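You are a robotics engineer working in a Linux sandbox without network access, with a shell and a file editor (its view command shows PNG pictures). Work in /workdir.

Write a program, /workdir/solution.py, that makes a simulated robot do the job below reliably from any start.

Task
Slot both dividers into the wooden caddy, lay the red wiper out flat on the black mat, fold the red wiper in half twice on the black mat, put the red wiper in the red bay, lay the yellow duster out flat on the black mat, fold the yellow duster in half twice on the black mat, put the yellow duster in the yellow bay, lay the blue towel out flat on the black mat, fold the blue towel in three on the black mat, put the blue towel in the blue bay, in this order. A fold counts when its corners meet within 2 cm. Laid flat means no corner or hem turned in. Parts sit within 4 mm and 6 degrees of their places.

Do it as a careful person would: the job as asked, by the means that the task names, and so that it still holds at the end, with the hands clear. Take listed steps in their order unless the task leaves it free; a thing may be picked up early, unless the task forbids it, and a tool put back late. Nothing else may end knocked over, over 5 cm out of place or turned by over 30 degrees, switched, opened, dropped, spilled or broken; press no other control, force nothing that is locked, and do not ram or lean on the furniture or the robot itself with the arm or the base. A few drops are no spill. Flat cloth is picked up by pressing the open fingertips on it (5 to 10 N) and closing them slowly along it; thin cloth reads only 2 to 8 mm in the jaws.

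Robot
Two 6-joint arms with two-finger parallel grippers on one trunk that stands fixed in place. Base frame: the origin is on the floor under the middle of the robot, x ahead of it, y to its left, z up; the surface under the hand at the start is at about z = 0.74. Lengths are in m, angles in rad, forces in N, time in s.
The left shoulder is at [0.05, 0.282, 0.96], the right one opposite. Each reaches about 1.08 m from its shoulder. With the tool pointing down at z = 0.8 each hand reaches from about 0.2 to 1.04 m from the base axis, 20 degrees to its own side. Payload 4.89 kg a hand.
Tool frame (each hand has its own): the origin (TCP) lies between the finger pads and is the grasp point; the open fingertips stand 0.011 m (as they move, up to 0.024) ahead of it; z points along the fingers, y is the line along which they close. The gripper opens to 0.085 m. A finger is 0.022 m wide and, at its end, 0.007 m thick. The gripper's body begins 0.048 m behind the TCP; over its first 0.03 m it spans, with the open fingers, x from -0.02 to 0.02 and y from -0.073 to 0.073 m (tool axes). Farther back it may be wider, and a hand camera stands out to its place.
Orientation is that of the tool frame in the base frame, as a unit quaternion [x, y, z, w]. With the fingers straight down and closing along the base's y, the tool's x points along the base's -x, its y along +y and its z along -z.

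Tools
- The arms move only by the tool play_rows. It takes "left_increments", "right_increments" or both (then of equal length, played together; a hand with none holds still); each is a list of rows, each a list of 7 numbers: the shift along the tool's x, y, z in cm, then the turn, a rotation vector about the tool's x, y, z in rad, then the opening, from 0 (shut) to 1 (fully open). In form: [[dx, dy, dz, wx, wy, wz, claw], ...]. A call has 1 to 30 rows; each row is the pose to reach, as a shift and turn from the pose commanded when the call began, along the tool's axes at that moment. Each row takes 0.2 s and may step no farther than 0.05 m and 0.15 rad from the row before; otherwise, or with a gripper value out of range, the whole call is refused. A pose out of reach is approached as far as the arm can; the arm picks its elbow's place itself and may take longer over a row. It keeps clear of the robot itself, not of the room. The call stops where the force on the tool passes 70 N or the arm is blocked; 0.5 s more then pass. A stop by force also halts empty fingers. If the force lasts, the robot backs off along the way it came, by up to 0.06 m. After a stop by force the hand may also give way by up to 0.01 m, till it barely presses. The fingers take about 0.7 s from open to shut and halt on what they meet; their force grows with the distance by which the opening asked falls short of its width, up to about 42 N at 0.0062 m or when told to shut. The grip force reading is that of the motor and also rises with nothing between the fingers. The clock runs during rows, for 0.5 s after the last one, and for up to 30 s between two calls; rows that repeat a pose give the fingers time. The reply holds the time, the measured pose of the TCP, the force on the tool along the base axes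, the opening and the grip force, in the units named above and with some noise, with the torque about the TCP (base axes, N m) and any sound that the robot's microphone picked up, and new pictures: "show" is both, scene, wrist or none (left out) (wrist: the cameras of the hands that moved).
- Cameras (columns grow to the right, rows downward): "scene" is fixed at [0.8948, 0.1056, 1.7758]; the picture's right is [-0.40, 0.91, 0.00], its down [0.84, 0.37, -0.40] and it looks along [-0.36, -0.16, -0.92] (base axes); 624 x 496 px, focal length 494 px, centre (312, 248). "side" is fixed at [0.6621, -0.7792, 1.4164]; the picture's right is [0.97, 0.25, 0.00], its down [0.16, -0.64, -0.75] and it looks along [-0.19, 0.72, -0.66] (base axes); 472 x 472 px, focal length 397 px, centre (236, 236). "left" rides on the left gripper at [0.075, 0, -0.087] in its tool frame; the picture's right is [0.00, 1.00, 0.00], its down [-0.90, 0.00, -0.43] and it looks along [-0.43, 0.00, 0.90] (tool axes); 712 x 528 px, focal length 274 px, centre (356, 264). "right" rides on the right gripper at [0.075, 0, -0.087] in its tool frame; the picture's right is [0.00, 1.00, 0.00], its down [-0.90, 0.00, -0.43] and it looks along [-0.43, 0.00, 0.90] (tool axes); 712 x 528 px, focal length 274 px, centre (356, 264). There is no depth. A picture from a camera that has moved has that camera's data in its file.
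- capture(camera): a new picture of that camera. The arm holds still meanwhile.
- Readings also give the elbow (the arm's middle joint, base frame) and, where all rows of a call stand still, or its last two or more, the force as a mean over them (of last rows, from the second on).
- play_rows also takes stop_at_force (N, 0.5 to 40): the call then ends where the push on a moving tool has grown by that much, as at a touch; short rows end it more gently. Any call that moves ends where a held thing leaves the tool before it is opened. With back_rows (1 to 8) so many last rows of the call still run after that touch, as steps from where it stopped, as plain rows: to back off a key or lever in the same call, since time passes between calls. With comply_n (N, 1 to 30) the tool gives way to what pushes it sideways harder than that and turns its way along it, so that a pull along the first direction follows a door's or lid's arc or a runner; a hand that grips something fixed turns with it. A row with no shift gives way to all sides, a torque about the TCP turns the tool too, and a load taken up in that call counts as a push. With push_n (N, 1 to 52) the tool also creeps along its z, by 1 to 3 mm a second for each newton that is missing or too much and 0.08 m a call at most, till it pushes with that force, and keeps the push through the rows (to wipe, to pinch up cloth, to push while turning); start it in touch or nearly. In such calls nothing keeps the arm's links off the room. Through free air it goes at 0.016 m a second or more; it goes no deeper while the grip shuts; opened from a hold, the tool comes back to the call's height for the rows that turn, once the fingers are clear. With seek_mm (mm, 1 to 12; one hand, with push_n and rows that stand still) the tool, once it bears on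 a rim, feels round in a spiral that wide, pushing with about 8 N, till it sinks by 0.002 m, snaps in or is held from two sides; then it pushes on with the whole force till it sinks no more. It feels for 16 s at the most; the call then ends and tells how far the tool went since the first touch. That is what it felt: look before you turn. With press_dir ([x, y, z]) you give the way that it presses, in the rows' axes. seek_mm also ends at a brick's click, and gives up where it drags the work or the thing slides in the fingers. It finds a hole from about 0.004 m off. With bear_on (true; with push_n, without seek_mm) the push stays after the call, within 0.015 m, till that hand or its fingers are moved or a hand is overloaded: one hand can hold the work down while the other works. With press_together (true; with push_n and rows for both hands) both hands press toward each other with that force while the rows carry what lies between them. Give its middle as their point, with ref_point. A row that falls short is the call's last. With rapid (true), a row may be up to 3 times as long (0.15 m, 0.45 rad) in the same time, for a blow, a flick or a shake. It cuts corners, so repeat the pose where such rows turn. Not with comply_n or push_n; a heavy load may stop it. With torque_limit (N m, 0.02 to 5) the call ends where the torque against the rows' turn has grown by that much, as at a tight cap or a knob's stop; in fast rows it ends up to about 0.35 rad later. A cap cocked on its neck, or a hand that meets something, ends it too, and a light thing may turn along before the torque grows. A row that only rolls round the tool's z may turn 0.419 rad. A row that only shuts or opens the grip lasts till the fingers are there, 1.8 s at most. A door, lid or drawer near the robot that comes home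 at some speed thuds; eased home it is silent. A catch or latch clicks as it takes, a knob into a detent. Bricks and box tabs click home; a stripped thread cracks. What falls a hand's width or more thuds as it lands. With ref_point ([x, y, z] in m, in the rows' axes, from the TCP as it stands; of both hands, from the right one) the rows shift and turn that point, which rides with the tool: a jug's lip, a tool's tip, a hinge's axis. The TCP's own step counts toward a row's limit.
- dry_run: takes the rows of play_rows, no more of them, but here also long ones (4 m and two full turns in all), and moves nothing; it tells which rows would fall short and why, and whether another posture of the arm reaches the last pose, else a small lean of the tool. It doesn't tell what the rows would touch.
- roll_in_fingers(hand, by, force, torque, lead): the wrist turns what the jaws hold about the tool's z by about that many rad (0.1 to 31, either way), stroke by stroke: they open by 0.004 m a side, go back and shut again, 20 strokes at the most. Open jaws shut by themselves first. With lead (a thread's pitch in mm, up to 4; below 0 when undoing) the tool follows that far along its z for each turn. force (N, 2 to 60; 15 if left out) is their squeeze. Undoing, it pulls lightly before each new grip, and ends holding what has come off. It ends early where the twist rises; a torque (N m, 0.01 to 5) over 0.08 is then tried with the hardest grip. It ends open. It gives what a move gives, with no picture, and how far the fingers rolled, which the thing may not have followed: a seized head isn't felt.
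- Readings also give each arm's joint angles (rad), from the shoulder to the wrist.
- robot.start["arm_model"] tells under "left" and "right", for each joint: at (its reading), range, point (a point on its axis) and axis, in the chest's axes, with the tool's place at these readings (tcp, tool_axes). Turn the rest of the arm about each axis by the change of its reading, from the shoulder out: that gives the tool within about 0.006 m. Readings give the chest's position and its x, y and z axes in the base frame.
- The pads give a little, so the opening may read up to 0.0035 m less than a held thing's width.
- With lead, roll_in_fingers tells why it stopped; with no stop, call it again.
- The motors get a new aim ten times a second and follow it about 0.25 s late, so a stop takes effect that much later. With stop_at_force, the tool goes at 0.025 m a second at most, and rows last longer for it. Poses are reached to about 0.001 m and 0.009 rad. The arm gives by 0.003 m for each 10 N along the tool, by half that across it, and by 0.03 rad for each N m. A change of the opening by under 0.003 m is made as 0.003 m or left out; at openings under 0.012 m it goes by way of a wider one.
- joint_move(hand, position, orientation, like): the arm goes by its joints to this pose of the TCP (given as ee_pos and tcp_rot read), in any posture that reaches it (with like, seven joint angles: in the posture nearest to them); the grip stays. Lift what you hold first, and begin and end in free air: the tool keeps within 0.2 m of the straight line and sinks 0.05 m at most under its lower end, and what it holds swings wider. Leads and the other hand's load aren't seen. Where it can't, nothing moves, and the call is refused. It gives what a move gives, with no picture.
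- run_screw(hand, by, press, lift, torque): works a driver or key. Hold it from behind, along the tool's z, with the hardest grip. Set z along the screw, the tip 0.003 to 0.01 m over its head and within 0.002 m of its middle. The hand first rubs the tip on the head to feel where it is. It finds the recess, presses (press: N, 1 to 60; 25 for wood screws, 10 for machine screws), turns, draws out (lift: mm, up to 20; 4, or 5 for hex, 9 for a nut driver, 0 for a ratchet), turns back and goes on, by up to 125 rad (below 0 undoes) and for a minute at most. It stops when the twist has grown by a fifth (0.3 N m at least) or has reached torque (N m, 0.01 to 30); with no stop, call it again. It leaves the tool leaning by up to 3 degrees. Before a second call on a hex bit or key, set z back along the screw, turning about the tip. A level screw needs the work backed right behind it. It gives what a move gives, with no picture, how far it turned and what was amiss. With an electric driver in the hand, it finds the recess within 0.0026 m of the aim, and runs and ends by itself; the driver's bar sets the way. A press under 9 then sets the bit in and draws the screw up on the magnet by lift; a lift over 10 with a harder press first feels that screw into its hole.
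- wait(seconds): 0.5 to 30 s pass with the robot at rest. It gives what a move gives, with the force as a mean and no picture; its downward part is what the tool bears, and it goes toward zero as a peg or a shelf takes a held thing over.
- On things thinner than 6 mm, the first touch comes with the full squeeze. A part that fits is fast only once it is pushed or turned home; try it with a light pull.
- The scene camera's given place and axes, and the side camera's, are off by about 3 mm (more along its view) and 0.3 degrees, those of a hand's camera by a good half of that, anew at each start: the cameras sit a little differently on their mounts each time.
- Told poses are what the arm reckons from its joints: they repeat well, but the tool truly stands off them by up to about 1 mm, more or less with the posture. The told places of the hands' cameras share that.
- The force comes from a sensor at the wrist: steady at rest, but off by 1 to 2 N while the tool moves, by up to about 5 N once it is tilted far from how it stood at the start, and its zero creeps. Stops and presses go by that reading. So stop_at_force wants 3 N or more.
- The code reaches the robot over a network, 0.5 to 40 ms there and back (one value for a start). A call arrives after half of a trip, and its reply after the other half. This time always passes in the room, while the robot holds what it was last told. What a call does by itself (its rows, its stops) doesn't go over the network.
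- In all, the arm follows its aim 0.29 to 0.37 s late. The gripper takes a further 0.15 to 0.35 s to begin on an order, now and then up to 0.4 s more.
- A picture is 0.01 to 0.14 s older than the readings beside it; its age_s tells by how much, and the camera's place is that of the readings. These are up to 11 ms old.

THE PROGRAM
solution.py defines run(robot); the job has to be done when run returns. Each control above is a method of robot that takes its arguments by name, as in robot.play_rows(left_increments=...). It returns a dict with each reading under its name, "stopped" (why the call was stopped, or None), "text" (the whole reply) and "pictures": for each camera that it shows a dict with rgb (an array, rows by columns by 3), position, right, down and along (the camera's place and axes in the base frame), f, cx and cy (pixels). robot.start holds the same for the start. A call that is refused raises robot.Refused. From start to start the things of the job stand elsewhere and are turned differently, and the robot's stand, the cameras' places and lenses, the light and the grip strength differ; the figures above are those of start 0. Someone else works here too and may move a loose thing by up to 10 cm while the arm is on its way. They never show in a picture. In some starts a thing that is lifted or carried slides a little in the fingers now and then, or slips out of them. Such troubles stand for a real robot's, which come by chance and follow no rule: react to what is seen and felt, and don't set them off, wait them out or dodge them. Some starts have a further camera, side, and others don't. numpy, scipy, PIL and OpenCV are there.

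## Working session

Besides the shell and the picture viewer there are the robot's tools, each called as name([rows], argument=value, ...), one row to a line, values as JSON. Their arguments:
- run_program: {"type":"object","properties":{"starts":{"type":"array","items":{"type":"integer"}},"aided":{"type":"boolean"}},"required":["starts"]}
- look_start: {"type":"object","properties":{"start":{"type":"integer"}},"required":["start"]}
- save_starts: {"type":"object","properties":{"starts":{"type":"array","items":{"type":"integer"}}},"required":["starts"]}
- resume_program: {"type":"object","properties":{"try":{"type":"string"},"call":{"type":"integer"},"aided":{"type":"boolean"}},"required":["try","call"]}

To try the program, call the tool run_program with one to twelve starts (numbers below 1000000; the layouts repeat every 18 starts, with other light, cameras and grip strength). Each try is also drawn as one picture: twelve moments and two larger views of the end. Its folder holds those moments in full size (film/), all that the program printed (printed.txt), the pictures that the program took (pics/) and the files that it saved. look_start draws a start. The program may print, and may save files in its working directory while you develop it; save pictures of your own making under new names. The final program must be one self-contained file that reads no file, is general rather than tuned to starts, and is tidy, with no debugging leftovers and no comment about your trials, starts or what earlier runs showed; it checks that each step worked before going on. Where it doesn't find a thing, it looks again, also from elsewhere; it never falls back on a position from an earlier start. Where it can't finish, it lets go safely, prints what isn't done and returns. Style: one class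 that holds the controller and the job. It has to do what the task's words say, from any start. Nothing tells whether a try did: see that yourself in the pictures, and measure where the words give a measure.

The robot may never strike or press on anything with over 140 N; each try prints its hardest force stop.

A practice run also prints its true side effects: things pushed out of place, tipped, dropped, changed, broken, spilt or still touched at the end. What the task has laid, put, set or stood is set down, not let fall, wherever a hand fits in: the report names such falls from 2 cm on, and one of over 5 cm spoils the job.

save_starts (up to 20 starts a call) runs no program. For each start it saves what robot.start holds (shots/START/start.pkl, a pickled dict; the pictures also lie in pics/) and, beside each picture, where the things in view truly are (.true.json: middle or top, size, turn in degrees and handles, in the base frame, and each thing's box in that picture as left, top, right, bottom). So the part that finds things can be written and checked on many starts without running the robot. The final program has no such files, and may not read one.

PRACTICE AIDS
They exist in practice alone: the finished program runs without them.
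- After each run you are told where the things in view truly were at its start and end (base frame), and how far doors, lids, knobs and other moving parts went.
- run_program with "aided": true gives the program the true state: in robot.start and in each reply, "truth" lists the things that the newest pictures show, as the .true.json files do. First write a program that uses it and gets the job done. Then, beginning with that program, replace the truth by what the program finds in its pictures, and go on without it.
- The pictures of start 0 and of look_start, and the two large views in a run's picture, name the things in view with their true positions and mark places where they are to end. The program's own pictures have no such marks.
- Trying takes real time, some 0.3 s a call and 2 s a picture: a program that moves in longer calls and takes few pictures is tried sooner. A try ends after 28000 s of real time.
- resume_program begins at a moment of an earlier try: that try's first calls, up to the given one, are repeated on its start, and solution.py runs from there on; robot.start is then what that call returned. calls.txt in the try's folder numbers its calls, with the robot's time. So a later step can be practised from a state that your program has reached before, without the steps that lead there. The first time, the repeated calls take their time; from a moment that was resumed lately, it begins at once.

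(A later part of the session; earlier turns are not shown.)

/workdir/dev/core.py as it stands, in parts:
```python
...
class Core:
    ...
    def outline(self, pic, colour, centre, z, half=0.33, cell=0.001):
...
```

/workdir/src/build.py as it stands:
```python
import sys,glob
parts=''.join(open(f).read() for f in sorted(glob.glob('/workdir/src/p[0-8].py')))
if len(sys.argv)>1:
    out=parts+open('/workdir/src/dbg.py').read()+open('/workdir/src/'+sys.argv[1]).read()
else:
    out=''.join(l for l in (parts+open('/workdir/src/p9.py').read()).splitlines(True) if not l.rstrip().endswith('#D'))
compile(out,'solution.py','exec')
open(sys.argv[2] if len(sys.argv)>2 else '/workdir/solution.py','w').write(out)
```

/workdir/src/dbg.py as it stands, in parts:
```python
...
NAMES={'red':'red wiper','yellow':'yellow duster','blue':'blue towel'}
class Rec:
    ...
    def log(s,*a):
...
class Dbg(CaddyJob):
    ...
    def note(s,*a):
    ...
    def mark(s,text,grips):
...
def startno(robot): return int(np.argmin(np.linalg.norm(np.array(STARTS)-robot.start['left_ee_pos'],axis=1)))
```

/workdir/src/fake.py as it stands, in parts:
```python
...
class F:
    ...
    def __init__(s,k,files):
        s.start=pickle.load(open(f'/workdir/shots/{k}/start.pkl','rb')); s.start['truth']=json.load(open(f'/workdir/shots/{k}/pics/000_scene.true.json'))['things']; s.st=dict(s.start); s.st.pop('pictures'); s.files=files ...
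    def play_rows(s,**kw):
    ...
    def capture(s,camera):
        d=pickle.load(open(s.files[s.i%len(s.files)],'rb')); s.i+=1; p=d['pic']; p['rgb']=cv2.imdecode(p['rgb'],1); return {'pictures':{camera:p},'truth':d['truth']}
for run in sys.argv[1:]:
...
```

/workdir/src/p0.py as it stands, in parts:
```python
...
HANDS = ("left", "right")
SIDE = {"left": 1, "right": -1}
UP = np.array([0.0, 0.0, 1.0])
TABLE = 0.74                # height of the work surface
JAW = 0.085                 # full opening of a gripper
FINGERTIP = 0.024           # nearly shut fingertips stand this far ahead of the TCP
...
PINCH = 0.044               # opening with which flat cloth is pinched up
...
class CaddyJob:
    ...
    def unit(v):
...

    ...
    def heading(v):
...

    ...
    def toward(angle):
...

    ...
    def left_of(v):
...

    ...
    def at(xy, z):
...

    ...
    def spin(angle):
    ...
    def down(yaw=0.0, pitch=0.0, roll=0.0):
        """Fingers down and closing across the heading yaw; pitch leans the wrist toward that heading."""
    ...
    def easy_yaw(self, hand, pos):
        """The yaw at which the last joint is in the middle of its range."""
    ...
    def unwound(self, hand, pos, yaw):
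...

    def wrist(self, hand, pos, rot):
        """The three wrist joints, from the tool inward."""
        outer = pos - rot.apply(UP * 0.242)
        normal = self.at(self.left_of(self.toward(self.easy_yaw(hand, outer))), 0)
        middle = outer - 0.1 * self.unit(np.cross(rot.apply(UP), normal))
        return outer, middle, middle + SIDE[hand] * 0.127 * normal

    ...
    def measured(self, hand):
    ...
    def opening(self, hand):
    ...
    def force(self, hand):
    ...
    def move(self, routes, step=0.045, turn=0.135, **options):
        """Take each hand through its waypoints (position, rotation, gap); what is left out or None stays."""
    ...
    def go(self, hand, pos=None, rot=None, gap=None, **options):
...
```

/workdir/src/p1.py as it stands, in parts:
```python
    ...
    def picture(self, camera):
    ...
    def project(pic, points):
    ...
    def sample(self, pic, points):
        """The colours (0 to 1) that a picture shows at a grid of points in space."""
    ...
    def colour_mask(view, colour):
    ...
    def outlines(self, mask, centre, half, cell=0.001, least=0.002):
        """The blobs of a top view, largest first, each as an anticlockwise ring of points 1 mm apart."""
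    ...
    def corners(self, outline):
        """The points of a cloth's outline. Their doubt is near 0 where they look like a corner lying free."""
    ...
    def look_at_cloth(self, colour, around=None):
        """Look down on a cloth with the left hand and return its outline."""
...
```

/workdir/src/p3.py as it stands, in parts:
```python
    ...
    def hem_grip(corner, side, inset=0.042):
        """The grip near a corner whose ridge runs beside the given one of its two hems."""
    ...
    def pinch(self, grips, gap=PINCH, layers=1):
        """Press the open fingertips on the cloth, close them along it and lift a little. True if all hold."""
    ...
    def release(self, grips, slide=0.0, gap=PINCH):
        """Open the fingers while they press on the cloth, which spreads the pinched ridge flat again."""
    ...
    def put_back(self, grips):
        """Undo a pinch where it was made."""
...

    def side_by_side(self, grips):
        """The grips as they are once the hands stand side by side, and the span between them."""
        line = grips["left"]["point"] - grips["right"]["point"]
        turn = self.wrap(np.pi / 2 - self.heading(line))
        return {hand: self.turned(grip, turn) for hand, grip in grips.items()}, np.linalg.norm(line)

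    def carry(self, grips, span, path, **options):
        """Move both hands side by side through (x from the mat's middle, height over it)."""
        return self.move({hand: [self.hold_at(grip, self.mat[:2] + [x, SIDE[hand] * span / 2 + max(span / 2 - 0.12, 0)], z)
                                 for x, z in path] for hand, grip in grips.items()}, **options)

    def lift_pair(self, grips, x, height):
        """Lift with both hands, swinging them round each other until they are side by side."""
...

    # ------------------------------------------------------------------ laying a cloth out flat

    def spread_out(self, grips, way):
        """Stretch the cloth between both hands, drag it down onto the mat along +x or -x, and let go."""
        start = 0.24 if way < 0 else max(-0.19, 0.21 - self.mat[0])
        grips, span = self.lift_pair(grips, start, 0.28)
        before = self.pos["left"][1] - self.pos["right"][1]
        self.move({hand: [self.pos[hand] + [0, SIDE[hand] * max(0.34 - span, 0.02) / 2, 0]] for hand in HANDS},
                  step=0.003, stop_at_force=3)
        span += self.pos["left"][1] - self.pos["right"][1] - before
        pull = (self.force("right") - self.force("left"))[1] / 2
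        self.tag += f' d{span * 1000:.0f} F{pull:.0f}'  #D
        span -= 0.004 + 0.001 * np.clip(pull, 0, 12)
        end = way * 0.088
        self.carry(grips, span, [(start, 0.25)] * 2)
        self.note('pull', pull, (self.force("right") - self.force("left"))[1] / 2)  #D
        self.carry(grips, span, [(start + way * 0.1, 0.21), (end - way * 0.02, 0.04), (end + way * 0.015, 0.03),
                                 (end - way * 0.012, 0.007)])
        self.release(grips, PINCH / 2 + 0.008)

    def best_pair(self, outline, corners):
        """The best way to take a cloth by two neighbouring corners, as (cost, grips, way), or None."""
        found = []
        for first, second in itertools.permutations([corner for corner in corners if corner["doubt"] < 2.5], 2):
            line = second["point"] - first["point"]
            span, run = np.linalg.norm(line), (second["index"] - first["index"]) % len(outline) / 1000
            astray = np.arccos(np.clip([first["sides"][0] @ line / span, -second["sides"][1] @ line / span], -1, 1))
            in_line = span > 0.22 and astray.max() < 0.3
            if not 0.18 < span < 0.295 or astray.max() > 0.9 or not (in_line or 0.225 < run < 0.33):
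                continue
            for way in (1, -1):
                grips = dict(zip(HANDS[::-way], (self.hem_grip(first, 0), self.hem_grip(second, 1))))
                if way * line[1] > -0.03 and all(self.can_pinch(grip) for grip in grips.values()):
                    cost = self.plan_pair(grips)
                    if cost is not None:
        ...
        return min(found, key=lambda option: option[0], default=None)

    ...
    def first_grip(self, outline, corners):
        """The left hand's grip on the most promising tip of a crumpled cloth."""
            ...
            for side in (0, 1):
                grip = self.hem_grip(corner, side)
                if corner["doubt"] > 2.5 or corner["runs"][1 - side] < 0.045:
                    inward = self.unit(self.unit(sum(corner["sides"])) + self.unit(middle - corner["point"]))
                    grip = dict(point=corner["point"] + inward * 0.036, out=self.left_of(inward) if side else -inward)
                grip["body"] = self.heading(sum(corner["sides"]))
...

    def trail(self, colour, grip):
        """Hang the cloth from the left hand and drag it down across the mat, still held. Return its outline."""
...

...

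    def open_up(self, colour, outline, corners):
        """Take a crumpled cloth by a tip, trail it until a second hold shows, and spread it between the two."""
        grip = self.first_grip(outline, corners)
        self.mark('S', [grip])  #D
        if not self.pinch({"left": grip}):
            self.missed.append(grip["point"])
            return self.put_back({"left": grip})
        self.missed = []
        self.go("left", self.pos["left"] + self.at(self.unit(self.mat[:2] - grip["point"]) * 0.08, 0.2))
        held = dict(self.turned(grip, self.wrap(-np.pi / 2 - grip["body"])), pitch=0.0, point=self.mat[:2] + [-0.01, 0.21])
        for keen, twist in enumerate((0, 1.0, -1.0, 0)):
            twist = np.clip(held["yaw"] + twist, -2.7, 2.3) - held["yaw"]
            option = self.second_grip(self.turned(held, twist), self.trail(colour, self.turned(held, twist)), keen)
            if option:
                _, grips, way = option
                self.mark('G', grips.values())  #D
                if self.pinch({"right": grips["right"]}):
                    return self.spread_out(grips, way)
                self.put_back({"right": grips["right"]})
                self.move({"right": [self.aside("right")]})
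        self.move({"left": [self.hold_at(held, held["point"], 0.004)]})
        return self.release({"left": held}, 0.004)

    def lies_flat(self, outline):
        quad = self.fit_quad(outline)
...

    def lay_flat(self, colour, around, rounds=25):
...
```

View /workdir/dev/m.png

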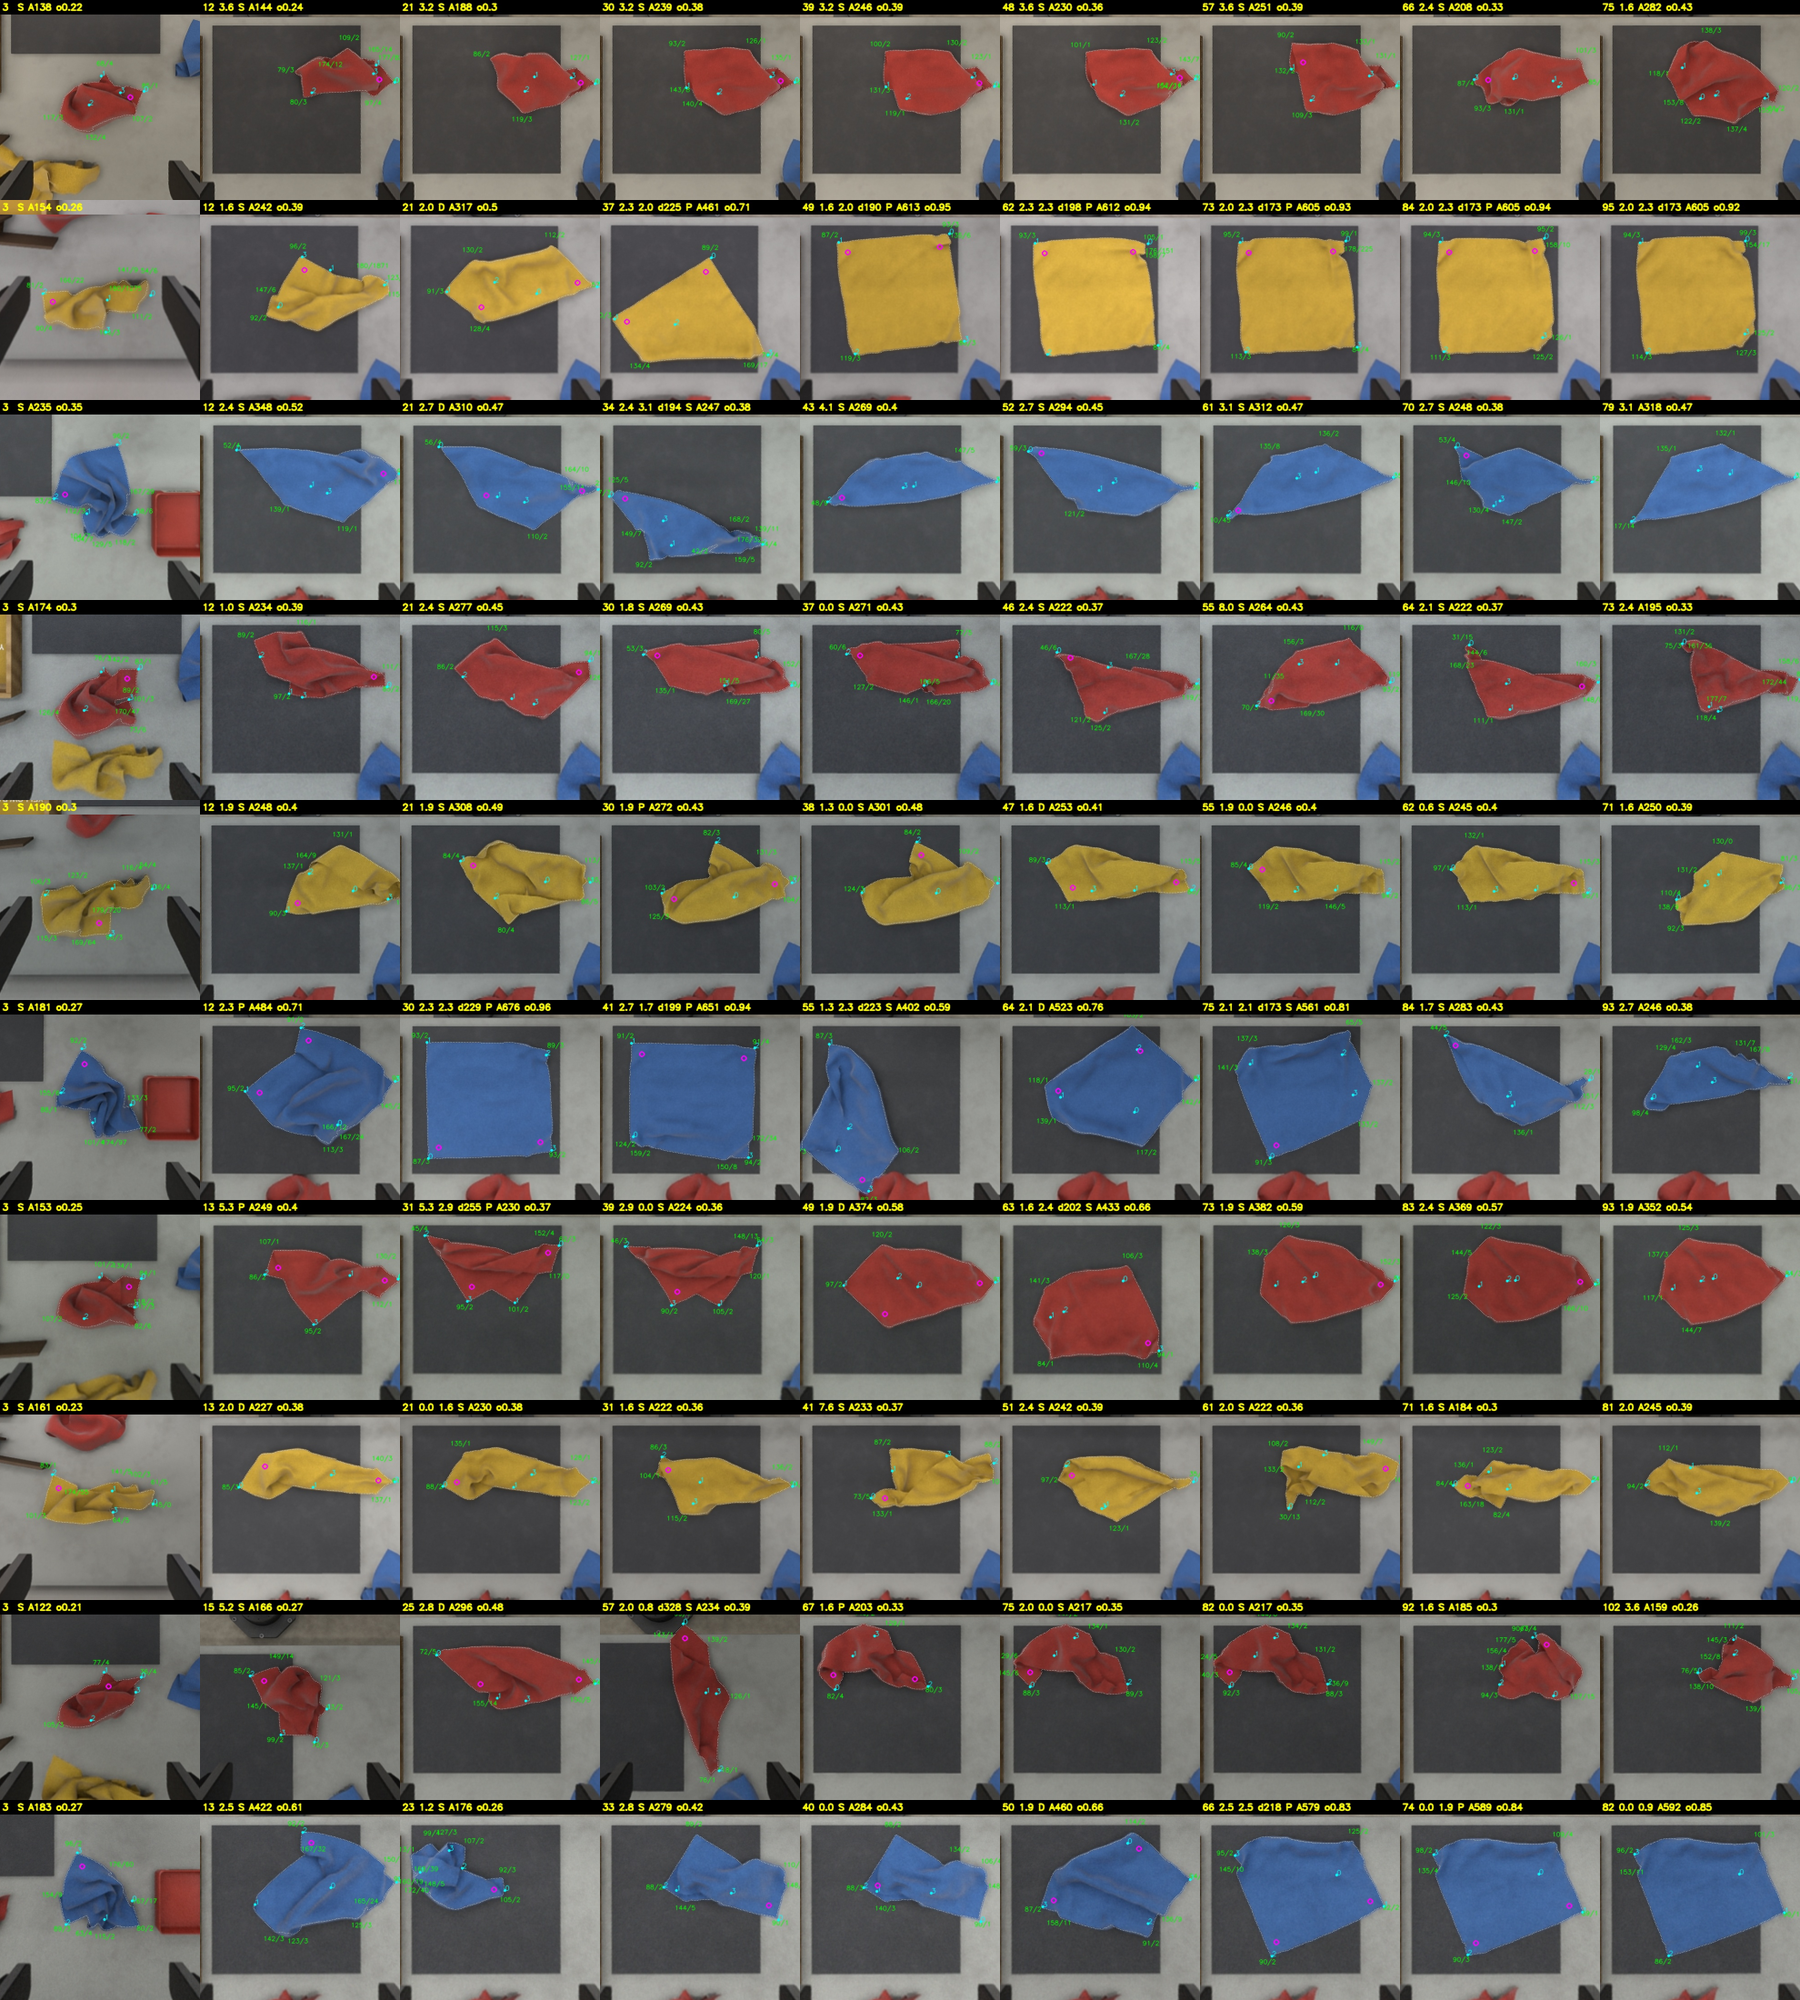

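```bash
cd /workdir && cp src/p3.py dev/p3_old.py && python3 - <<'EOF'
import re
p=open('src/p0.py').read()
p=p.replace('''SIDE = {"left": 1, "right": -1}
''','''SIDE = {"left": 1, "right": -1}
OTHER = {"left": "right", "right": "left"}
BRISK = dict(step=0.07, turn=0.3, rapid=True)   # pace for moves through free air
''')
open('src/p0.py','w').write(p)
p=open('src/p3.py').read()
a=p.index('    # ------------------------------------------------------------------ laying a cloth out flat')
head,tail=p[:a],p[a:]
a=tail.index('    def trail('); b=tail.index('    def lies_flat(')
tail=tail[:a]+'''    def open_up(self, colour, outline, corners):
        """Lift a crumpled cloth, pass it on until it hangs by a corner, and spread it between that and a second one."""
        grip = self.first_grip(outline, corners)
        self.mark('S', [grip])  #D
        if not self.pinch({"left": grip}, 0.038):
            self.missed.append(grip["point"])
            return self.put_back({"left": grip})
        self.missed = []
        self.go("left", self.pos["left"] + self.at(self.unit(self.mat[:2] - grip["point"]) * 0.08, 0.2))
        holder = "left"
        for count in range(6):
            views = self.scan(colour, holder)
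            lowest, shoulder = self.lowest_tip(views), self.best_shoulder(views)
            by_corner = lowest["point"][2] < -0.31 and shoulder and count >= self.least
            if not self.nip(holder, shoulder if by_corner else lowest):
                continue
            if by_corner:
                return self.drag_down({hand: dict(yaw=self.yaw(self.rot[hand]), pitch=0.0, out=np.array([-1.0, 0]))
                                       for hand in HANDS}, -1)
            self.move({holder: [(None, None, 0.06), self.pos[holder] + [0, SIDE[holder] * 0.06, 0.06]]})
            holder = OTHER[holder]
        raise RuntimeError("no second corner of the cloth could be taken")

'''+tail[b:]
a=tail.index('    def spread_out('); b=tail.index('    def best_pair(')
tail=tail[:a]+'''    def landing(self, way):
        """Where, along x from the mat's middle, a cloth hangs before it is dragged along +x or -x onto the mat."""
        return 0.24 if way < 0 else max(-0.19, 0.21 - self.mat[0])

    def drag_down(self, grips, way):
        """Drag the cloth that hangs between both hands down onto the mat, and let go."""
        start, end, span = self.landing(way), way * 0.088, self.pos["left"][1] - self.pos["right"][1]
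        self.carry(grips, span, [(start, 0.29), (start, 0.26), (start, 0.26)])
        self.snap()  #D
        self.carry(grips, span, [(start + way * 0.1, 0.21), (end - way * 0.02, 0.04), (end + way * 0.015, 0.03),
                                 (end - way * 0.012, 0.007)])
        self.release(grips, PINCH / 2 + 0.008)

    def spread_out(self, grips, way):
        grips, span = self.lift_pair(grips, self.landing(way), 0.28)
        self.tauten(max(0.3 - span, 0.02))
        self.drag_down(grips, way)

'''+tail[b:]
tail=tail.replace('grip = self.hem_grip(corner, side)\n                if corner["doubt"] > 2.5','grip = self.hem_grip(corner, side, 0.026)\n                if corner["doubt"] > 2.5').replace('inward * 0.036','inward * 0.03')
head=head[:head.index('    def side_by_side(')]+head[head.index('    def carry('):]
head+='''    def tauten(self, most):
        """Draw the hands apart until the cloth between them pulls, then ease off. True if it did pull."""
        pulled = self.move({hand: [self.pos[hand] + [0, SIDE[hand] * most / 2, 0]] for hand in HANDS},
                           step=0.003, stop_at_force=3)
        pull = (self.force("right") - self.force("left"))[1] / 2
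        self.tag += f' d{(self.pos["left"][1] - self.pos["right"][1]) * 1000:.0f} F{pull:.0f}' + '' * pulled + '?' * (not pulled)  #D
        ease = 0.002 + 0.0005 * np.clip(pull, 0, 12)
        self.move({hand: [self.pos[hand] - [0, SIDE[hand] * ease, 0]] for hand in HANDS})
        return pulled

'''
air='''    # ------------------------------------------------------------------ a cloth that hangs from one hand
    # Places on it are reckoned from the holding hand, in axes that turn with that hand.

    @staticmethod
    def peg(holder, z=1.29):
        """Where a hand holds up a cloth for the other one."""
        return np.array([0.6, SIDE[holder] * 0.03, z])

    def level(self, hand):
        """Fingers nearly level and pointing at the hanging cloth, the camera under them."""
        return self.down(-SIDE[hand] * 1.05, -1.35)

    def side_view(self, colour, holder):
        """The hanging cloth as the other hand sees it, on the upright plane (across, up) through the holding hand."""
        pic, (top, rot) = self.picture(OTHER[holder]), self.measured(holder)
        across = self.at(self.left_of(self.unit((top - pic["position"])[:2])), 0)
        ticks = np.linspace(-0.21, 0.21, 421)
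        view = self.sample(pic, top + ticks[:, None, None] * across + (ticks[None, :, None] - 0.21) * UP)
        found = [outline for outline in self.outlines(self.colour_mask(view, colour), np.array([0, -0.21]), 0.21, least=0.001)
                 if np.abs(outline[outline[:, 1] > -0.16, 0]).min(initial=1) < 0.04]
        self.hung(view, pic, colour, top, across, found)  #D
        if not found:
            raise RuntimeError("the cloth slipped out of the hand")
        inside = cv2.fillPoly(np.zeros((421, 421), np.uint8), [np.int32((found[0] + [0.21, 0.42])[:, ::-1] * 1000 + 0.5)], 1)
        back = self.spin(-self.yaw(rot))
        return dict(outline=found[0], outside=ndimage.distance_transform_edt(inside == 0) / 1000,
                    eye=back.apply(pic["position"] - top), across=back.apply(across),
                    name=self.imname,  #D
                    )

    def scan(self, colour, holder):
        """Turn the hanging cloth in front of the other hand's camera and return the views."""
        hand, top, views = OTHER[holder], self.peg(holder), []
        rot = self.level(hand)
        yaw = -SIDE[holder] * np.pi / 2
        self.move({holder: [(top, self.down(yaw))] * 5,
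                   hand: [(self.at(top - rot.apply(UP * 0.16), 0.98), rot, JAW)]}, **BRISK)
        top[2] = min(top[2], 0.945 - self.side_view(colour, holder)["outline"][:, 1].min())
        for index in range(1, 7):
            self.move({holder: [(top, self.down(yaw + SIDE[holder] * index * np.pi / 6))] * 2}, **BRISK)
            views.append(self.side_view(colour, holder))
        self.views = views  #D
        return views

    @staticmethod
    def misfit(views, points):
        """How far points lie outside of the cloth's outlines, at the worst."""
        worst = 0
        for view in views:
            rays = points - view["eye"]
            seen = view["eye"] - rays * (view["eye"][:2] @ view["eye"][:2] / (rays[:, :2] @ view["eye"][:2]))[:, None]
            cells = [1000 * (seen @ view["across"] + 0.21), 1000 * (seen[:, 2] + 0.42)]
            worst = np.maximum(worst, ndimage.map_coordinates(view["outside"], cells, order=1, mode="nearest"))
        return worst

    def locate(self, views, view, point):
        """The place in space of a point on the outline of one view."""
        seen = point[0] * view["across"] + point[1] * UP
        places = seen + np.linspace(-0.1, 0.1, 101)[:, None] * self.unit(seen - view["eye"])
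        misfit = self.misfit(views, places)
        return places[misfit < misfit.min() + 0.001].mean(0)

    def lowest_tip(self, views):
        """The lowest point of the hanging cloth, with the level direction in which its tip is broadest."""
        tips = [view["outline"][view["outline"][:, 1].argmin()] for view in views]
        widths = [np.ptp(view["outline"][np.linalg.norm(view["outline"] - tip, axis=1) < 0.03, 0])
                  for view, tip in zip(views, tips)]
        point = np.median([self.locate(views, view, tip) for view, tip in zip(views, tips)], axis=0)
        broadest = self.heading(sum(width * self.toward(2 * self.heading(view["across"])) for view, width in zip(views, widths))) / 2
        return dict(point=point, headings=(broadest, broadest + np.pi), up=0.013, deep=0.02)

    def best_shoulder(self, views):
        """The point on the hanging cloth's lower hem that stands out nearest to a side corner, or None."""
        found = []
        for view in views:
            for corner in self.corners(view["outline"]):
                outward = -self.unit(sum(corner["sides"]))
                point = self.locate(views, view, corner["point"])
                if abs(outward[0]) > 0.4 and 0.21 < np.linalg.norm(point) < 0.31:
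                    out = view["across"] * np.sign(outward[0])
                    across = point + UP * 0.01 - out * 0.015 + np.linspace(-0.04, 0.04, 81)[:, None] * np.cross(UP, out)
                    bulk = np.sum(self.misfit(views, across) < 0.001) / 1000
                    found.append((np.linalg.norm(point) + 0.5 * bulk + 0.0003 * abs(corner["angle"] - 90),
                                  dict(point=point, headings=(self.heading(out),), up=0.01, deep=0.022,
                                       seen=(view["name"], corner["point"]), bulk=bulk,  #D
                                       )))
        return min(found, key=lambda option: option[0], default=(0, None))[1]

    def nip(self, holder, target):
        """Take a point of the hanging cloth with the other hand and bring the hands side by side. True if both hold."""
        hand = OTHER[holder]
        rot = self.level(hand)
        ahead = self.at(self.toward(self.yaw(rot)), 0)
        top = self.peg(holder, min(self.peg(holder)[2], 0.96 - target["point"][2]))
        yaw = min((self.unwound(holder, top, self.yaw(rot) + np.pi - heading) for heading in target["headings"]),
                  key=lambda yaw: abs(yaw - self.easy_yaw(holder, top)))
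        yaw = self.within_twist(holder, top, yaw)
        place = top + self.spin(yaw).apply(target["point"]) + UP * target["up"] + ahead * (target["deep"] - FINGERTIP)
        self.move({holder: [(top, self.down(yaw))], hand: [(place - ahead * 0.13, rot, 0.04)]}, **BRISK)
        self.move({hand: [place - ahead * 0.05]})
        self.aimed(hand, top + self.spin(yaw).apply(target["point"]), target)  #D
        self.move({hand: [place, place, (None, None, 0.0)]}, step=0.025)
        self.tag += f' n{self.opening(hand) * 1000:.1f}'  #D
        line = top - place
        span = max(np.linalg.norm(line) - 0.03, 0.17)
        routes = {holder: [], hand: []}
        for f in (1 / 3, 2 / 3, 1):
            middle = (1 - f) * (place + line / 2) + f * np.array([0.6, 0, 1.1])
            half = self.unit((1 - f) * self.unit(line) + f * np.array([0, SIDE[holder], 0])) * span / 2
            turn = f * (SIDE[holder] * np.pi / 2 - self.yaw(rot))
            routes[holder].append((middle + half, self.down(self.within_twist(holder, middle + half, yaw + turn))))
            routes[hand].append((middle - half, self.down(self.yaw(rot) + turn, -1.35 * (1 - f ** 2))))
        self.move(routes)
        return self.tauten(0.08)

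'''
open('src/p3.py','w').write(head); open('src/p4.py','w').write(air); open('src/p5.py','w').write(tail)
p=open('src/p0.py').read()
p=p.replace('''    def wrist(self''','''    def within_twist(self, hand, pos, yaw):
        middle = self.easy_yaw(hand, pos)
        return float(np.clip(yaw, middle - 2.85, middle + 2.85))

    def wrist(self''')
open('src/p0.py','w').write(p)
p=open('src/dbg.py').read()
p=p.replace('''STARTS=''','''    def hung(s,view,pic,colour,top,across,found):
        s.colour=colour
        im=np.ascontiguousarray(view.transpose(1,0,2)[::-1,::-1,::-1]*255).astype(np.uint8); P=lambda q:(int(round(210-q[0]*1000)),int(round(-q[1]*1000)))
        for c in found[:1]:
            for q in c[::4]: cv2.circle(im,P(q),0,(0,0,0))
        t=s.robot.T.get(NAMES[colour]); u=s.unit((top-pic['position'])[:2])
        for i,p in enumerate(t['own_corners'] if t else []):
            d=np.array(p)-pic['position']; q=pic['position']+d*((top-pic['position'])[:2]@u)/(d[:2]@u)-top
            c=(255,255,0) if (np.array(p)-top)[:2]@u<0 else (255,0,255); cv2.circle(im,P((q@across,q[2])),2,c,-1); cv2.putText(im,str(i),P((q@across,q[2])),0,0.5,c,1,cv2.LINE_AA)
        if t: s.note('HANG',top,s.yaw(s.rot['left']),s.yaw(s.rot['right']),t['own_corners'])
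        if s.tag: s.note('SEE',colour,s.tag)
        im=im[90:400,105:315].copy(); cv2.putText(im,f'{s.robot.n}{s.tag}',(2,14),0,0.5,(0,255,0),1,cv2.LINE_AA); s.tag=''
        s.imname=f'h{s.robot.n:03d}.jpg'; cv2.imwrite(s.imname,im)
    def aimed(s,hand,p,target):
        if 'seen' in target:
            f,q=target['seen']; im=cv2.imread(f); cv2.circle(im,(int(105-q[0]*1000),int(-90-q[1]*1000)),10,(0,200,0),2); cv2.imwrite(f,im)
        s.note('ACT',('Sh' if 'seen' in target else 'Lo')+f"{np.linalg.norm(target['point'])*1000:.0f}")
        if not s.robot.T: return
        pic=s.picture(hand); T=np.array(s.robot.T[NAMES[s.colour]]['own_corners']); i=np.linalg.norm(T-p,axis=1).argmin()
        s.note('RES',i,np.round(s.spin(-s.yaw(s.rot[hand])).apply(T[i]-p)*1000).astype(int))
        im=pic['rgb'][...,::-1].copy(); cv2.circle(im,tuple(s.project(pic,p).astype(int).tolist()),6,(0,255,0),2)
        for q in T: cv2.circle(im,tuple(np.clip(s.project(pic,q),-99,999).astype(int).tolist()),3,(255,255,0),-1)
        cv2.imwrite(f'h{s.robot.n:03d}.jpg',im[::-1,::-1][60:460,206:506])
    def snap(s):
        if not s.robot.T: return
        pic=s.picture('scene'); u,v=s.project(pic,(s.pos['left']+s.pos['right'])/2-UP*0.1).astype(int)
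        cv2.imwrite(f'h{s.robot.n:03d}.jpg',cv2.getRectSubPix(pic['rgb'][...,::-1].copy(),(260,260),(int(u),int(v))))
STARTS=''')
open('src/dbg.py','w').write(p)
EOF
cat > src/e22.py <<'EOF'
def run(robot):
    k=startno(robot); r=Rec(robot); s=Dbg(r); s.mat=np.array(r.T['black mat']['top']); s.least=1
    colour=['red','yellow','blue'][k%3]
    try: s.lay_flat(colour,np.array(r.T[NAMES[colour]]['centre'])[:2],1); s.look_at_cloth(colour)
    except Exception: r.log(traceback.format_exc())
EOF
python3 src/build.py e22.py && python3 - <<'EOF'
import pickle
s=pickle.load(open('/workdir/shots/0/start.pkl','rb'))
m=s['arm_model']['left']; print(m.keys() if isinstance(m,dict) else m)
for j in m['joints']: print(j['range'])
EOF
cd /workdir && sed -i "s/        d=pickle.load(open(s.files\[s.i%len(s.files)\],'rb')); s.i+=1; p=d\['pic'\]; p\['rgb'\]=cv2.imdecode(p\['rgb'\],1); return/        h=camera if camera!='scene' else 'left'; r=R.from_quat(s.st[h+'_tcp_rot']); lev=r.apply([0,0,1])[2]>-0.5\n        fs=[f for f in s.files if os.path.exists(f.rsplit('\/c',1)[0]+'\/'+'vh'[int(lev)]+f.rsplit('\/c',1)[1].split('_')[0]+'.jpg')]; d=pickle.load(open(fs[0 if lev else s.i%len(fs)],'rb')); s.i+=not lev; p=d['pic']; p['rgb']=cv2.imdecode(p['rgb'],1)\n        if lev:\n            o='left' if h=='right' else 'right'; p.update(position=s.st[h+'_ee_pos']+r.apply([.075,0,-.087]),right=r.apply([0,1,0]),down=r.apply([-.9,0,-.43]),along=r.apply([-.43,0,.9])); p['rgb'][:]=200\n            P=s.st[o+'_ee_pos']+R.from_quat(s.st[o+'_tcp_rot']).apply([[0,0,0],[.06,0,.24],[0,.02,.34],[-.03,.05,.25]]); cv2.fillConvexPoly(p['rgb'],cv2.convexHull(solution.CaddyJob.project(p,P).astype(np.int32)),[(200,40,40),(200,160,20),(40,80,160)][s.k%3])\n        return/; s/s.files=files; s.i=0/s.files=files; s.i=0; s.k=k/"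 src/fake.py && python3 src/fake.py 021_start1 021_start2
```

```text
dict_keys(['at', 'range', 'point', 'axis', 'slides', 'tcp', 'tool_axes'])
021_start1 ACT S; HANG [0.6, 0.03, 1.29] -1.5708 1.05 [[0.527, 0.02, 0.889], [0.539, 0.042, 1.022], [0.483, 0.024, 1.213], [0.472, 0.004, 0.978]]; HANG [0.6, 0.03, 1.2846] -1.0472 1.05 [[0.527, 0.02, 0.889], [0.539, 0.042, 1.022], [0.483, 0.024, 1.213], [0.472, 0.004, 0.978]]; HANG [0.6, 0.03, 1.2846] -0.5236 1.05 [[0.527, 0.02, 0.889], [0.539, 0.042, 1.022], [0.483, 0.024, 1.213], [0.472, 0.004, 0.978]]; HANG [0.6, 0.03, 1.2846] 0.0 1.05 [[0.527, 0.02, 0.889], [0.539, 0.042, 1.022], [0.483, 0.024, 1.213], [0.472, 0.004, 0.978]]; HANG [0.6, 0.03, 1.2846] 0.5236 1.05 [[0.527, 0.02, 0.889], [0.539, 0.042, 1.022], [0.483, 0.024, 1.213], [0.472, 0.004, 0.978]]; HANG [0.6, 0.03, 1.2846] 1.0472 1.05 [[0.527, 0.02, 0.889], [0.539, 0.042, 1.022], [0.483, 0.024, 1.213], [0.472, 0.004, 0.978]]; HANG [0.6, 0.03, 1.2846] 1.5708 1.05 [[0.527, 0.02, 0.889], [0.539, 0.042, 1.022], [0.483, 0.024, 1.213], [0.472, 0.004, 0.978]]; ACT Lo339; RES 1 [-29, 41, 70]; HANG [0.6, 0.03, 1.29] -1.5708 1.05 [[0.527, 0.02, 0.889], [0.539, 0.042, 1.022], [0.483, 0.024, 1.213], [0.472, 0.004, 0.978]]; HANG [0.6, 0.03, 1.2845] -1.0472 1.05 [[0.527, 0.02, 0.889], [0.539, 0.042, 1.022], [0.483, 0.024, 1.213], [0.472, 0.004, 0.978]]; HANG [0.6, 0.03, 1.2845] -0.5236 1.05 [[0.527, 0.02, 0.889], [0.539, 0.042, 1.022], [0.483, 0.024, 1.213], [0.472, 0.004, 0.978]]; HANG [0.6, 0.03, 1.2845] 0.0 1.05 [[0.527, 0.02, 0.889], [0.539, 0.042, 1.022], [0.483, 0.024, 1.213], [0.472, 0.004, 0.978]]; HANG [0.6, 0.03, 1.2845] 0.5236 1.05 [[0.527, 0.02, 0.889], [0.539, 0.042, 1.022], [0.483, 0.024, 1.213], [0.472, 0.004, 0.978]]; HANG [0.6, 0.03, 1.2845] 1.0472 1.05 [[0.527, 0.02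, 0.889], [0.539, 0.042, 1.022], [0.483, 0.024, 1.213], [0.472, 0.004, 0.978]]; HANG [0.6, 0.03, 1.2845] 1.5708 1.05 [[0.527, 0.02, 0.889], [0.539, 0.042, 1.022], [0.483, 0.024, 1.213], [0.472, 0.004, 0.978]]; ACT Sh247; RES 1 [31, 30, 62]; HANG [0.6, 0.03, 1.29] -1.5708 1.05 [[0.527, 0.02, 0.889], [0.539, 0.042, 1.022], [0.483, 0.024, 1.213], [0.472, 0.004, 0.978]]; HANG [0.6, 0.03, 1.2845] -1.0472 1.05 [[0.527, 0.02, 0.889], [0.539, 0.042, 1.022], [0.483, 0.024, 1.213], [0.472, 0.004, 0.978]]; HANG [0.6, 0.03, 1.2845] -0.5236 1.05 [[0.527, 0.02, 0.889], [0.539, 0.042, 1.022], [0.483, 0.024, 1.213], [0.472, 0.004, 0.978]]; HANG [0.6, 0.03, 1.2845] 0.0 1.05 [[0.527, 0.02, 0.889], [0.539, 0.042, 1.022], [0.483, 0.024, 1.213], [0.472, 0.004, 0.978]]; HANG [0.6, 0.03, 1.2845] 0.5236 1.05 [[0.527, 0.02, 0.889], [0.539, 0.042, 1.022], [0.483, 0.024, 1.213], [0.472, 0.004, 0.978]]; HANG [0.6, 0.03, 1.2845] 1.0472 1.05 [[0.527, 0.02, 0.889], [0.539, 0.042, 1.022], [0.483, 0.024, 1.213], [0.472, 0.004, 0.978]]; HANG [0.6, 0.03, 1.2845] 1.5708 1.05 [[0.527, 0.02, 0.889], [0.539, 0.042, 1.022], [0.483, 0.024, 1.213], [0.472, 0.004, 0.978]]; ACT Sh247; RES 1 [31, 30, 62]; HANG [0.6, 0.03, 1.29] -1.5708 1.05 [[0.527, 0.02, 0.889], [0.539, 0.042, 1.022], [0.483, 0.024, 1.213], [0.472, 0.004, 0.978]]; HANG [0.6, 0.03, 1.2845] -1.0472 1.05 [[0.527, 0.02, 0.889], [0.539, 0.042, 1.022], [0.483, 0.024, 1.213], [0.472, 0.004, 0.978]]; HANG [0.6, 0.03, 1.2845] -0.5236 1.05 [[0.527, 0.02, 0.889], [0.539, 0.042, 1.022], [0.483, 0.024, 1.213], [0.472, 0.004, 0.978]]; HANG [0.6, 0.03, 1.2845] 0.0 1.05 [[0.527, 0.02, 0.889], [0.539, 0.042, 1.022], [0.483, 0.024, 1.213], [0.472, 0.004, 0.978]]; HANG [0.6, 0.03, 1.2845] 0.5236 1.05 [[0.527, 0.02, 0.889], [0.539, 0.042, 1.022], [0.483, 0.024, 1.213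], [0.472, 0.004, 0.978]]; HANG [0.6, 0.03, 1.2845] 1.0472 1.05 [[0.527, 0.02, 0.889], [0.539, 0.042, 1.022], [0.483, 0.024, 1.213], [0.472, 0.004, 0.978]]; HANG [0.6, 0.03, 1.2845] 1.5708 1.05 [[0.527, 0.02, 0.889], [0.539, 0.042, 1.022], [0.483, 0.024, 1.213], [0.472, 0.004, 0.978]]; ACT Sh247; RES 1 [31, 30, 62]; HANG [0.6, 0.03, 1.29] -1.5708 1.05 [[0.527, 0.02, 0.889], [0.539, 0.042, 1.022], [0.483, 0.024, 1.213], [0.472, 0.004, 0.978]]; HANG [0.6, 0.03, 1.2845] -1.0472 1.05 [[0.527, 0.02, 0.889], [0.539, 0.042, 1.022], [0.483, 0.024, 1.213], [0.472, 0.004, 0.978]]; HANG [0.6, 0.03, 1.2845] -0.5236 1.05 [[0.527, 0.02, 0.889], [0.539, 0.042, 1.022], [0.483, 0.024, 1.213], [0.472, 0.004, 0.978]]; HANG [0.6, 0.03, 1.2845] 0.0 1.05 [[0.527, 0.02, 0.889], [0.539, 0.042, 1.022], [0.483, 0.024, 1.213], [0.472, 0.004, 0.978]]; HANG [0.6, 0.03, 1.2845] 0.5236 1.05 [[0.527, 0.02, 0.889], [0.539, 0.042, 1.022], [0.483, 0.024, 1.213], [0.472, 0.004, 0.978]]; HANG [0.6, 0.03, 1.2845] 1.0472 1.05 [[0.527, 0.02, 0.889], [0.539, 0.042, 1.022], [0.483, 0.024, 1.213], [0.472, 0.004, 0.978]]; HANG [0.6, 0.03, 1.2845] 1.5708 1.05 [[0.527, 0.02, 0.889], [0.539, 0.042, 1.022], [0.483, 0.024, 1.213], [0.472, 0.004, 0.978]]; ACT Sh247; RES 1 [31, 30, 62]; HANG [0.6, 0.03, 1.29] -1.5708 1.05 [[0.527, 0.02, 0.889], [0.539, 0.042, 1.022], [0.483, 0.024, 1.213], [0.472, 0.004, 0.978]]; HANG [0.6, 0.03, 1.2845] -1.0472 1.05 [[0.527, 0.02, 0.889], [0.539, 0.042, 1.022], [0.483, 0.024, 1.213], [0.472, 0.004, 0.978]]; HANG [0.6, 0.03, 1.2845] -0.5236 1.05 [[0.527, 0.02, 0.889], [0.539, 0.042, 1.022], [0.483, 0.024, 1.213], [0.472, 0.004, 0.978]]; HANG [0.6, 0.03, 1.2845] 0.0 1.05 [[0.527, 0.02, 0.889], [0.539, 0.042, 1.022], [0.483, 0.024, 1.213], [0.472, 0.004, 0.978]]; HANG [0.6, 0.03, 1.2845] 0.5236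 1.05 [[0.527, 0.02, 0.889], [0.539, 0.042, 1.022], [0.483, 0.024, 1.213], [0.472, 0.004, 0.978]]; HANG [0.6, 0.03, 1.2845] 1.0472 1.05 [[0.527, 0.02, 0.889], [0.539, 0.042, 1.022], [0.483, 0.024, 1.213], [0.472, 0.004, 0.978]]; HANG [0.6, 0.03, 1.2845] 1.5708 1.05 [[0.527, 0.02, 0.889], [0.539, 0.042, 1.022], [0.483, 0.024, 1.213], [0.472, 0.004, 0.978]]; ACT Sh247; RES 1 [31, 30, 62]; TROUBLE no second corner of the cloth could be taken; Traceback (most recent call last):
  File "/workdir/solution.py", line 758, in run
    try: s.lay_flat(colour,np.array(r.T[NAMES[colour]]['centre'])[:2],1); s.look_at_cloth(colour)
                                                                          ~~~~~~~~~~~~~~~^^^^^^^^
  File "/workdir/solution.py", line 322, in look_at_cloth
    raise RuntimeError(f"the {colour} cloth is not in sight")
RuntimeError: the yellow cloth is not in sight


021_start2 ACT S; HANG [0.6, 0.03, 1.29] -1.5708 1.05 [[0.538, 0.002, 1.005], [0.465, -0.032, 0.932], [0.533, 0.021, 1.014], [0.508, 0.023, 1.213]]; HANG [0.6, 0.03, 1.2842] -1.0472 1.05 [[0.538, 0.002, 1.005], [0.465, -0.032, 0.932], [0.533, 0.021, 1.014], [0.508, 0.023, 1.213]]; HANG [0.6, 0.03, 1.2842] -0.5236 1.05 [[0.538, 0.002, 1.005], [0.465, -0.032, 0.932], [0.533, 0.021, 1.014], [0.508, 0.023, 1.213]]; HANG [0.6, 0.03, 1.2842] 0.0 1.05 [[0.538, 0.002, 1.005], [0.465, -0.032, 0.932], [0.533, 0.021, 1.014], [0.508, 0.023, 1.213]]; HANG [0.6, 0.03, 1.2842] 0.5236 1.05 [[0.538, 0.002, 1.005], [0.465, -0.032, 0.932], [0.533, 0.021, 1.014], [0.508, 0.023, 1.213]]; HANG [0.6, 0.03, 1.2842] 1.0472 1.05 [[0.538, 0.002, 1.005], [0.465, -0.032, 0.932], [0.533, 0.021, 1.014], [0.508, 0.023, 1.213]]; HANG [0.6, 0.03, 1.2842] 1.5708 1.05 [[0.538, 0.002, 1.005], [0.465, -0.032, 0.932], [0.533, 0.021, 1.014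], [0.508, 0.023, 1.213]]; ACT Lo339; RES 0 [-64, 22, 53]; HANG [0.6, 0.03, 1.29] -1.5708 1.05 [[0.538, 0.002, 1.005], [0.465, -0.032, 0.932], [0.533, 0.021, 1.014], [0.508, 0.023, 1.213]]; HANG [0.6, 0.03, 1.2842] -1.0472 1.05 [[0.538, 0.002, 1.005], [0.465, -0.032, 0.932], [0.533, 0.021, 1.014], [0.508, 0.023, 1.213]]; HANG [0.6, 0.03, 1.2842] -0.5236 1.05 [[0.538, 0.002, 1.005], [0.465, -0.032, 0.932], [0.533, 0.021, 1.014], [0.508, 0.023, 1.213]]; HANG [0.6, 0.03, 1.2842] 0.0 1.05 [[0.538, 0.002, 1.005], [0.465, -0.032, 0.932], [0.533, 0.021, 1.014], [0.508, 0.023, 1.213]]; HANG [0.6, 0.03, 1.2842] 0.5236 1.05 [[0.538, 0.002, 1.005], [0.465, -0.032, 0.932], [0.533, 0.021, 1.014], [0.508, 0.023, 1.213]]; HANG [0.6, 0.03, 1.2842] 1.0472 1.05 [[0.538, 0.002, 1.005], [0.465, -0.032, 0.932], [0.533, 0.021, 1.014], [0.508, 0.023, 1.213]]; HANG [0.6, 0.03, 1.2842] 1.5708 1.05 [[0.538, 0.002, 1.005], [0.465, -0.032, 0.932], [0.533, 0.021, 1.014], [0.508, 0.023, 1.213]]; ACT Sh248; RES 0 [4, 40, 45]; HANG [0.6, 0.03, 1.29] -1.5708 1.05 [[0.538, 0.002, 1.005], [0.465, -0.032, 0.932], [0.533, 0.021, 1.014], [0.508, 0.023, 1.213]]; HANG [0.6, 0.03, 1.2846] -1.0472 1.05 [[0.538, 0.002, 1.005], [0.465, -0.032, 0.932], [0.533, 0.021, 1.014], [0.508, 0.023, 1.213]]; HANG [0.6, 0.03, 1.2846] -0.5236 1.05 [[0.538, 0.002, 1.005], [0.465, -0.032, 0.932], [0.533, 0.021, 1.014], [0.508, 0.023, 1.213]]; HANG [0.6, 0.03, 1.2846] 0.0 1.05 [[0.538, 0.002, 1.005], [0.465, -0.032, 0.932], [0.533, 0.021, 1.014], [0.508, 0.023, 1.213]]; HANG [0.6, 0.03, 1.2846] 0.5236 1.05 [[0.538, 0.002, 1.005], [0.465, -0.032, 0.932], [0.533, 0.021, 1.014], [0.508, 0.023, 1.213]]; HANG [0.6, 0.03, 1.2846] 1.0472 1.05 [[0.538, 0.002, 1.005], [0.465, -0.032, 0.932], [0.533, 0.021, 1.014], [0.508, 0.023, 1.213]];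 HANG [0.6, 0.03, 1.2846] 1.5708 1.05 [[0.538, 0.002, 1.005], [0.465, -0.032, 0.932], [0.533, 0.021, 1.014], [0.508, 0.023, 1.213]]; ACT Sh247; RES 0 [4, 40, 45]; HANG [0.6, 0.03, 1.29] -1.5708 1.05 [[0.538, 0.002, 1.005], [0.465, -0.032, 0.932], [0.533, 0.021, 1.014], [0.508, 0.023, 1.213]]; HANG [0.6, 0.03, 1.2846] -1.0472 1.05 [[0.538, 0.002, 1.005], [0.465, -0.032, 0.932], [0.533, 0.021, 1.014], [0.508, 0.023, 1.213]]; HANG [0.6, 0.03, 1.2846] -0.5236 1.05 [[0.538, 0.002, 1.005], [0.465, -0.032, 0.932], [0.533, 0.021, 1.014], [0.508, 0.023, 1.213]]; HANG [0.6, 0.03, 1.2846] 0.0 1.05 [[0.538, 0.002, 1.005], [0.465, -0.032, 0.932], [0.533, 0.021, 1.014], [0.508, 0.023, 1.213]]; HANG [0.6, 0.03, 1.2846] 0.5236 1.05 [[0.538, 0.002, 1.005], [0.465, -0.032, 0.932], [0.533, 0.021, 1.014], [0.508, 0.023, 1.213]]; HANG [0.6, 0.03, 1.2846] 1.0472 1.05 [[0.538, 0.002, 1.005], [0.465, -0.032, 0.932], [0.533, 0.021, 1.014], [0.508, 0.023, 1.213]]; HANG [0.6, 0.03, 1.2846] 1.5708 1.05 [[0.538, 0.002, 1.005], [0.465, -0.032, 0.932], [0.533, 0.021, 1.014], [0.508, 0.023, 1.213]]; ACT Sh247; RES 0 [4, 40, 45]; HANG [0.6, 0.03, 1.29] -1.5708 1.05 [[0.538, 0.002, 1.005], [0.465, -0.032, 0.932], [0.533, 0.021, 1.014], [0.508, 0.023, 1.213]]; HANG [0.6, 0.03, 1.2846] -1.0472 1.05 [[0.538, 0.002, 1.005], [0.465, -0.032, 0.932], [0.533, 0.021, 1.014], [0.508, 0.023, 1.213]]; HANG [0.6, 0.03, 1.2846] -0.5236 1.05 [[0.538, 0.002, 1.005], [0.465, -0.032, 0.932], [0.533, 0.021, 1.014], [0.508, 0.023, 1.213]]; HANG [0.6, 0.03, 1.2846] 0.0 1.05 [[0.538, 0.002, 1.005], [0.465, -0.032, 0.932], [0.533, 0.021, 1.014], [0.508, 0.023, 1.213]]; HANG [0.6, 0.03, 1.2846] 0.5236 1.05 [[0.538, 0.002, 1.005], [0.465, -0.032, 0.932], [0.533, 0.021, 1.014], [0.508, 0.023, 1.213]]; HANG [0.6, 0.03, 1.2846] 1.0472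 1.05 [[0.538, 0.002, 1.005], [0.465, -0.032, 0.932], [0.533, 0.021, 1.014], [0.508, 0.023, 1.213]]; HANG [0.6, 0.03, 1.2846] 1.5708 1.05 [[0.538, 0.002, 1.005], [0.465, -0.032, 0.932], [0.533, 0.021, 1.014], [0.508, 0.023, 1.213]]; ACT Sh247; RES 0 [4, 40, 45]; HANG [0.6, 0.03, 1.29] -1.5708 1.05 [[0.538, 0.002, 1.005], [0.465, -0.032, 0.932], [0.533, 0.021, 1.014], [0.508, 0.023, 1.213]]; HANG [0.6, 0.03, 1.2846] -1.0472 1.05 [[0.538, 0.002, 1.005], [0.465, -0.032, 0.932], [0.533, 0.021, 1.014], [0.508, 0.023, 1.213]]; HANG [0.6, 0.03, 1.2846] -0.5236 1.05 [[0.538, 0.002, 1.005], [0.465, -0.032, 0.932], [0.533, 0.021, 1.014], [0.508, 0.023, 1.213]]; HANG [0.6, 0.03, 1.2846] 0.0 1.05 [[0.538, 0.002, 1.005], [0.465, -0.032, 0.932], [0.533, 0.021, 1.014], [0.508, 0.023, 1.213]]; HANG [0.6, 0.03, 1.2846] 0.5236 1.05 [[0.538, 0.002, 1.005], [0.465, -0.032, 0.932], [0.533, 0.021, 1.014], [0.508, 0.023, 1.213]]; HANG [0.6, 0.03, 1.2846] 1.0472 1.05 [[0.538, 0.002, 1.005], [0.465, -0.032, 0.932], [0.533, 0.021, 1.014], [0.508, 0.023, 1.213]]; HANG [0.6, 0.03, 1.2846] 1.5708 1.05 [[0.538, 0.002, 1.005], [0.465, -0.032, 0.932], [0.533, 0.021, 1.014], [0.508, 0.023, 1.213]]; ACT Sh247; RES 0 [4, 40, 45]; TROUBLE no second corner of the cloth could be taken; Traceback (most recent call last):
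  File "<stdin>", line 4, in <module>
KeyError: 'joints'
```

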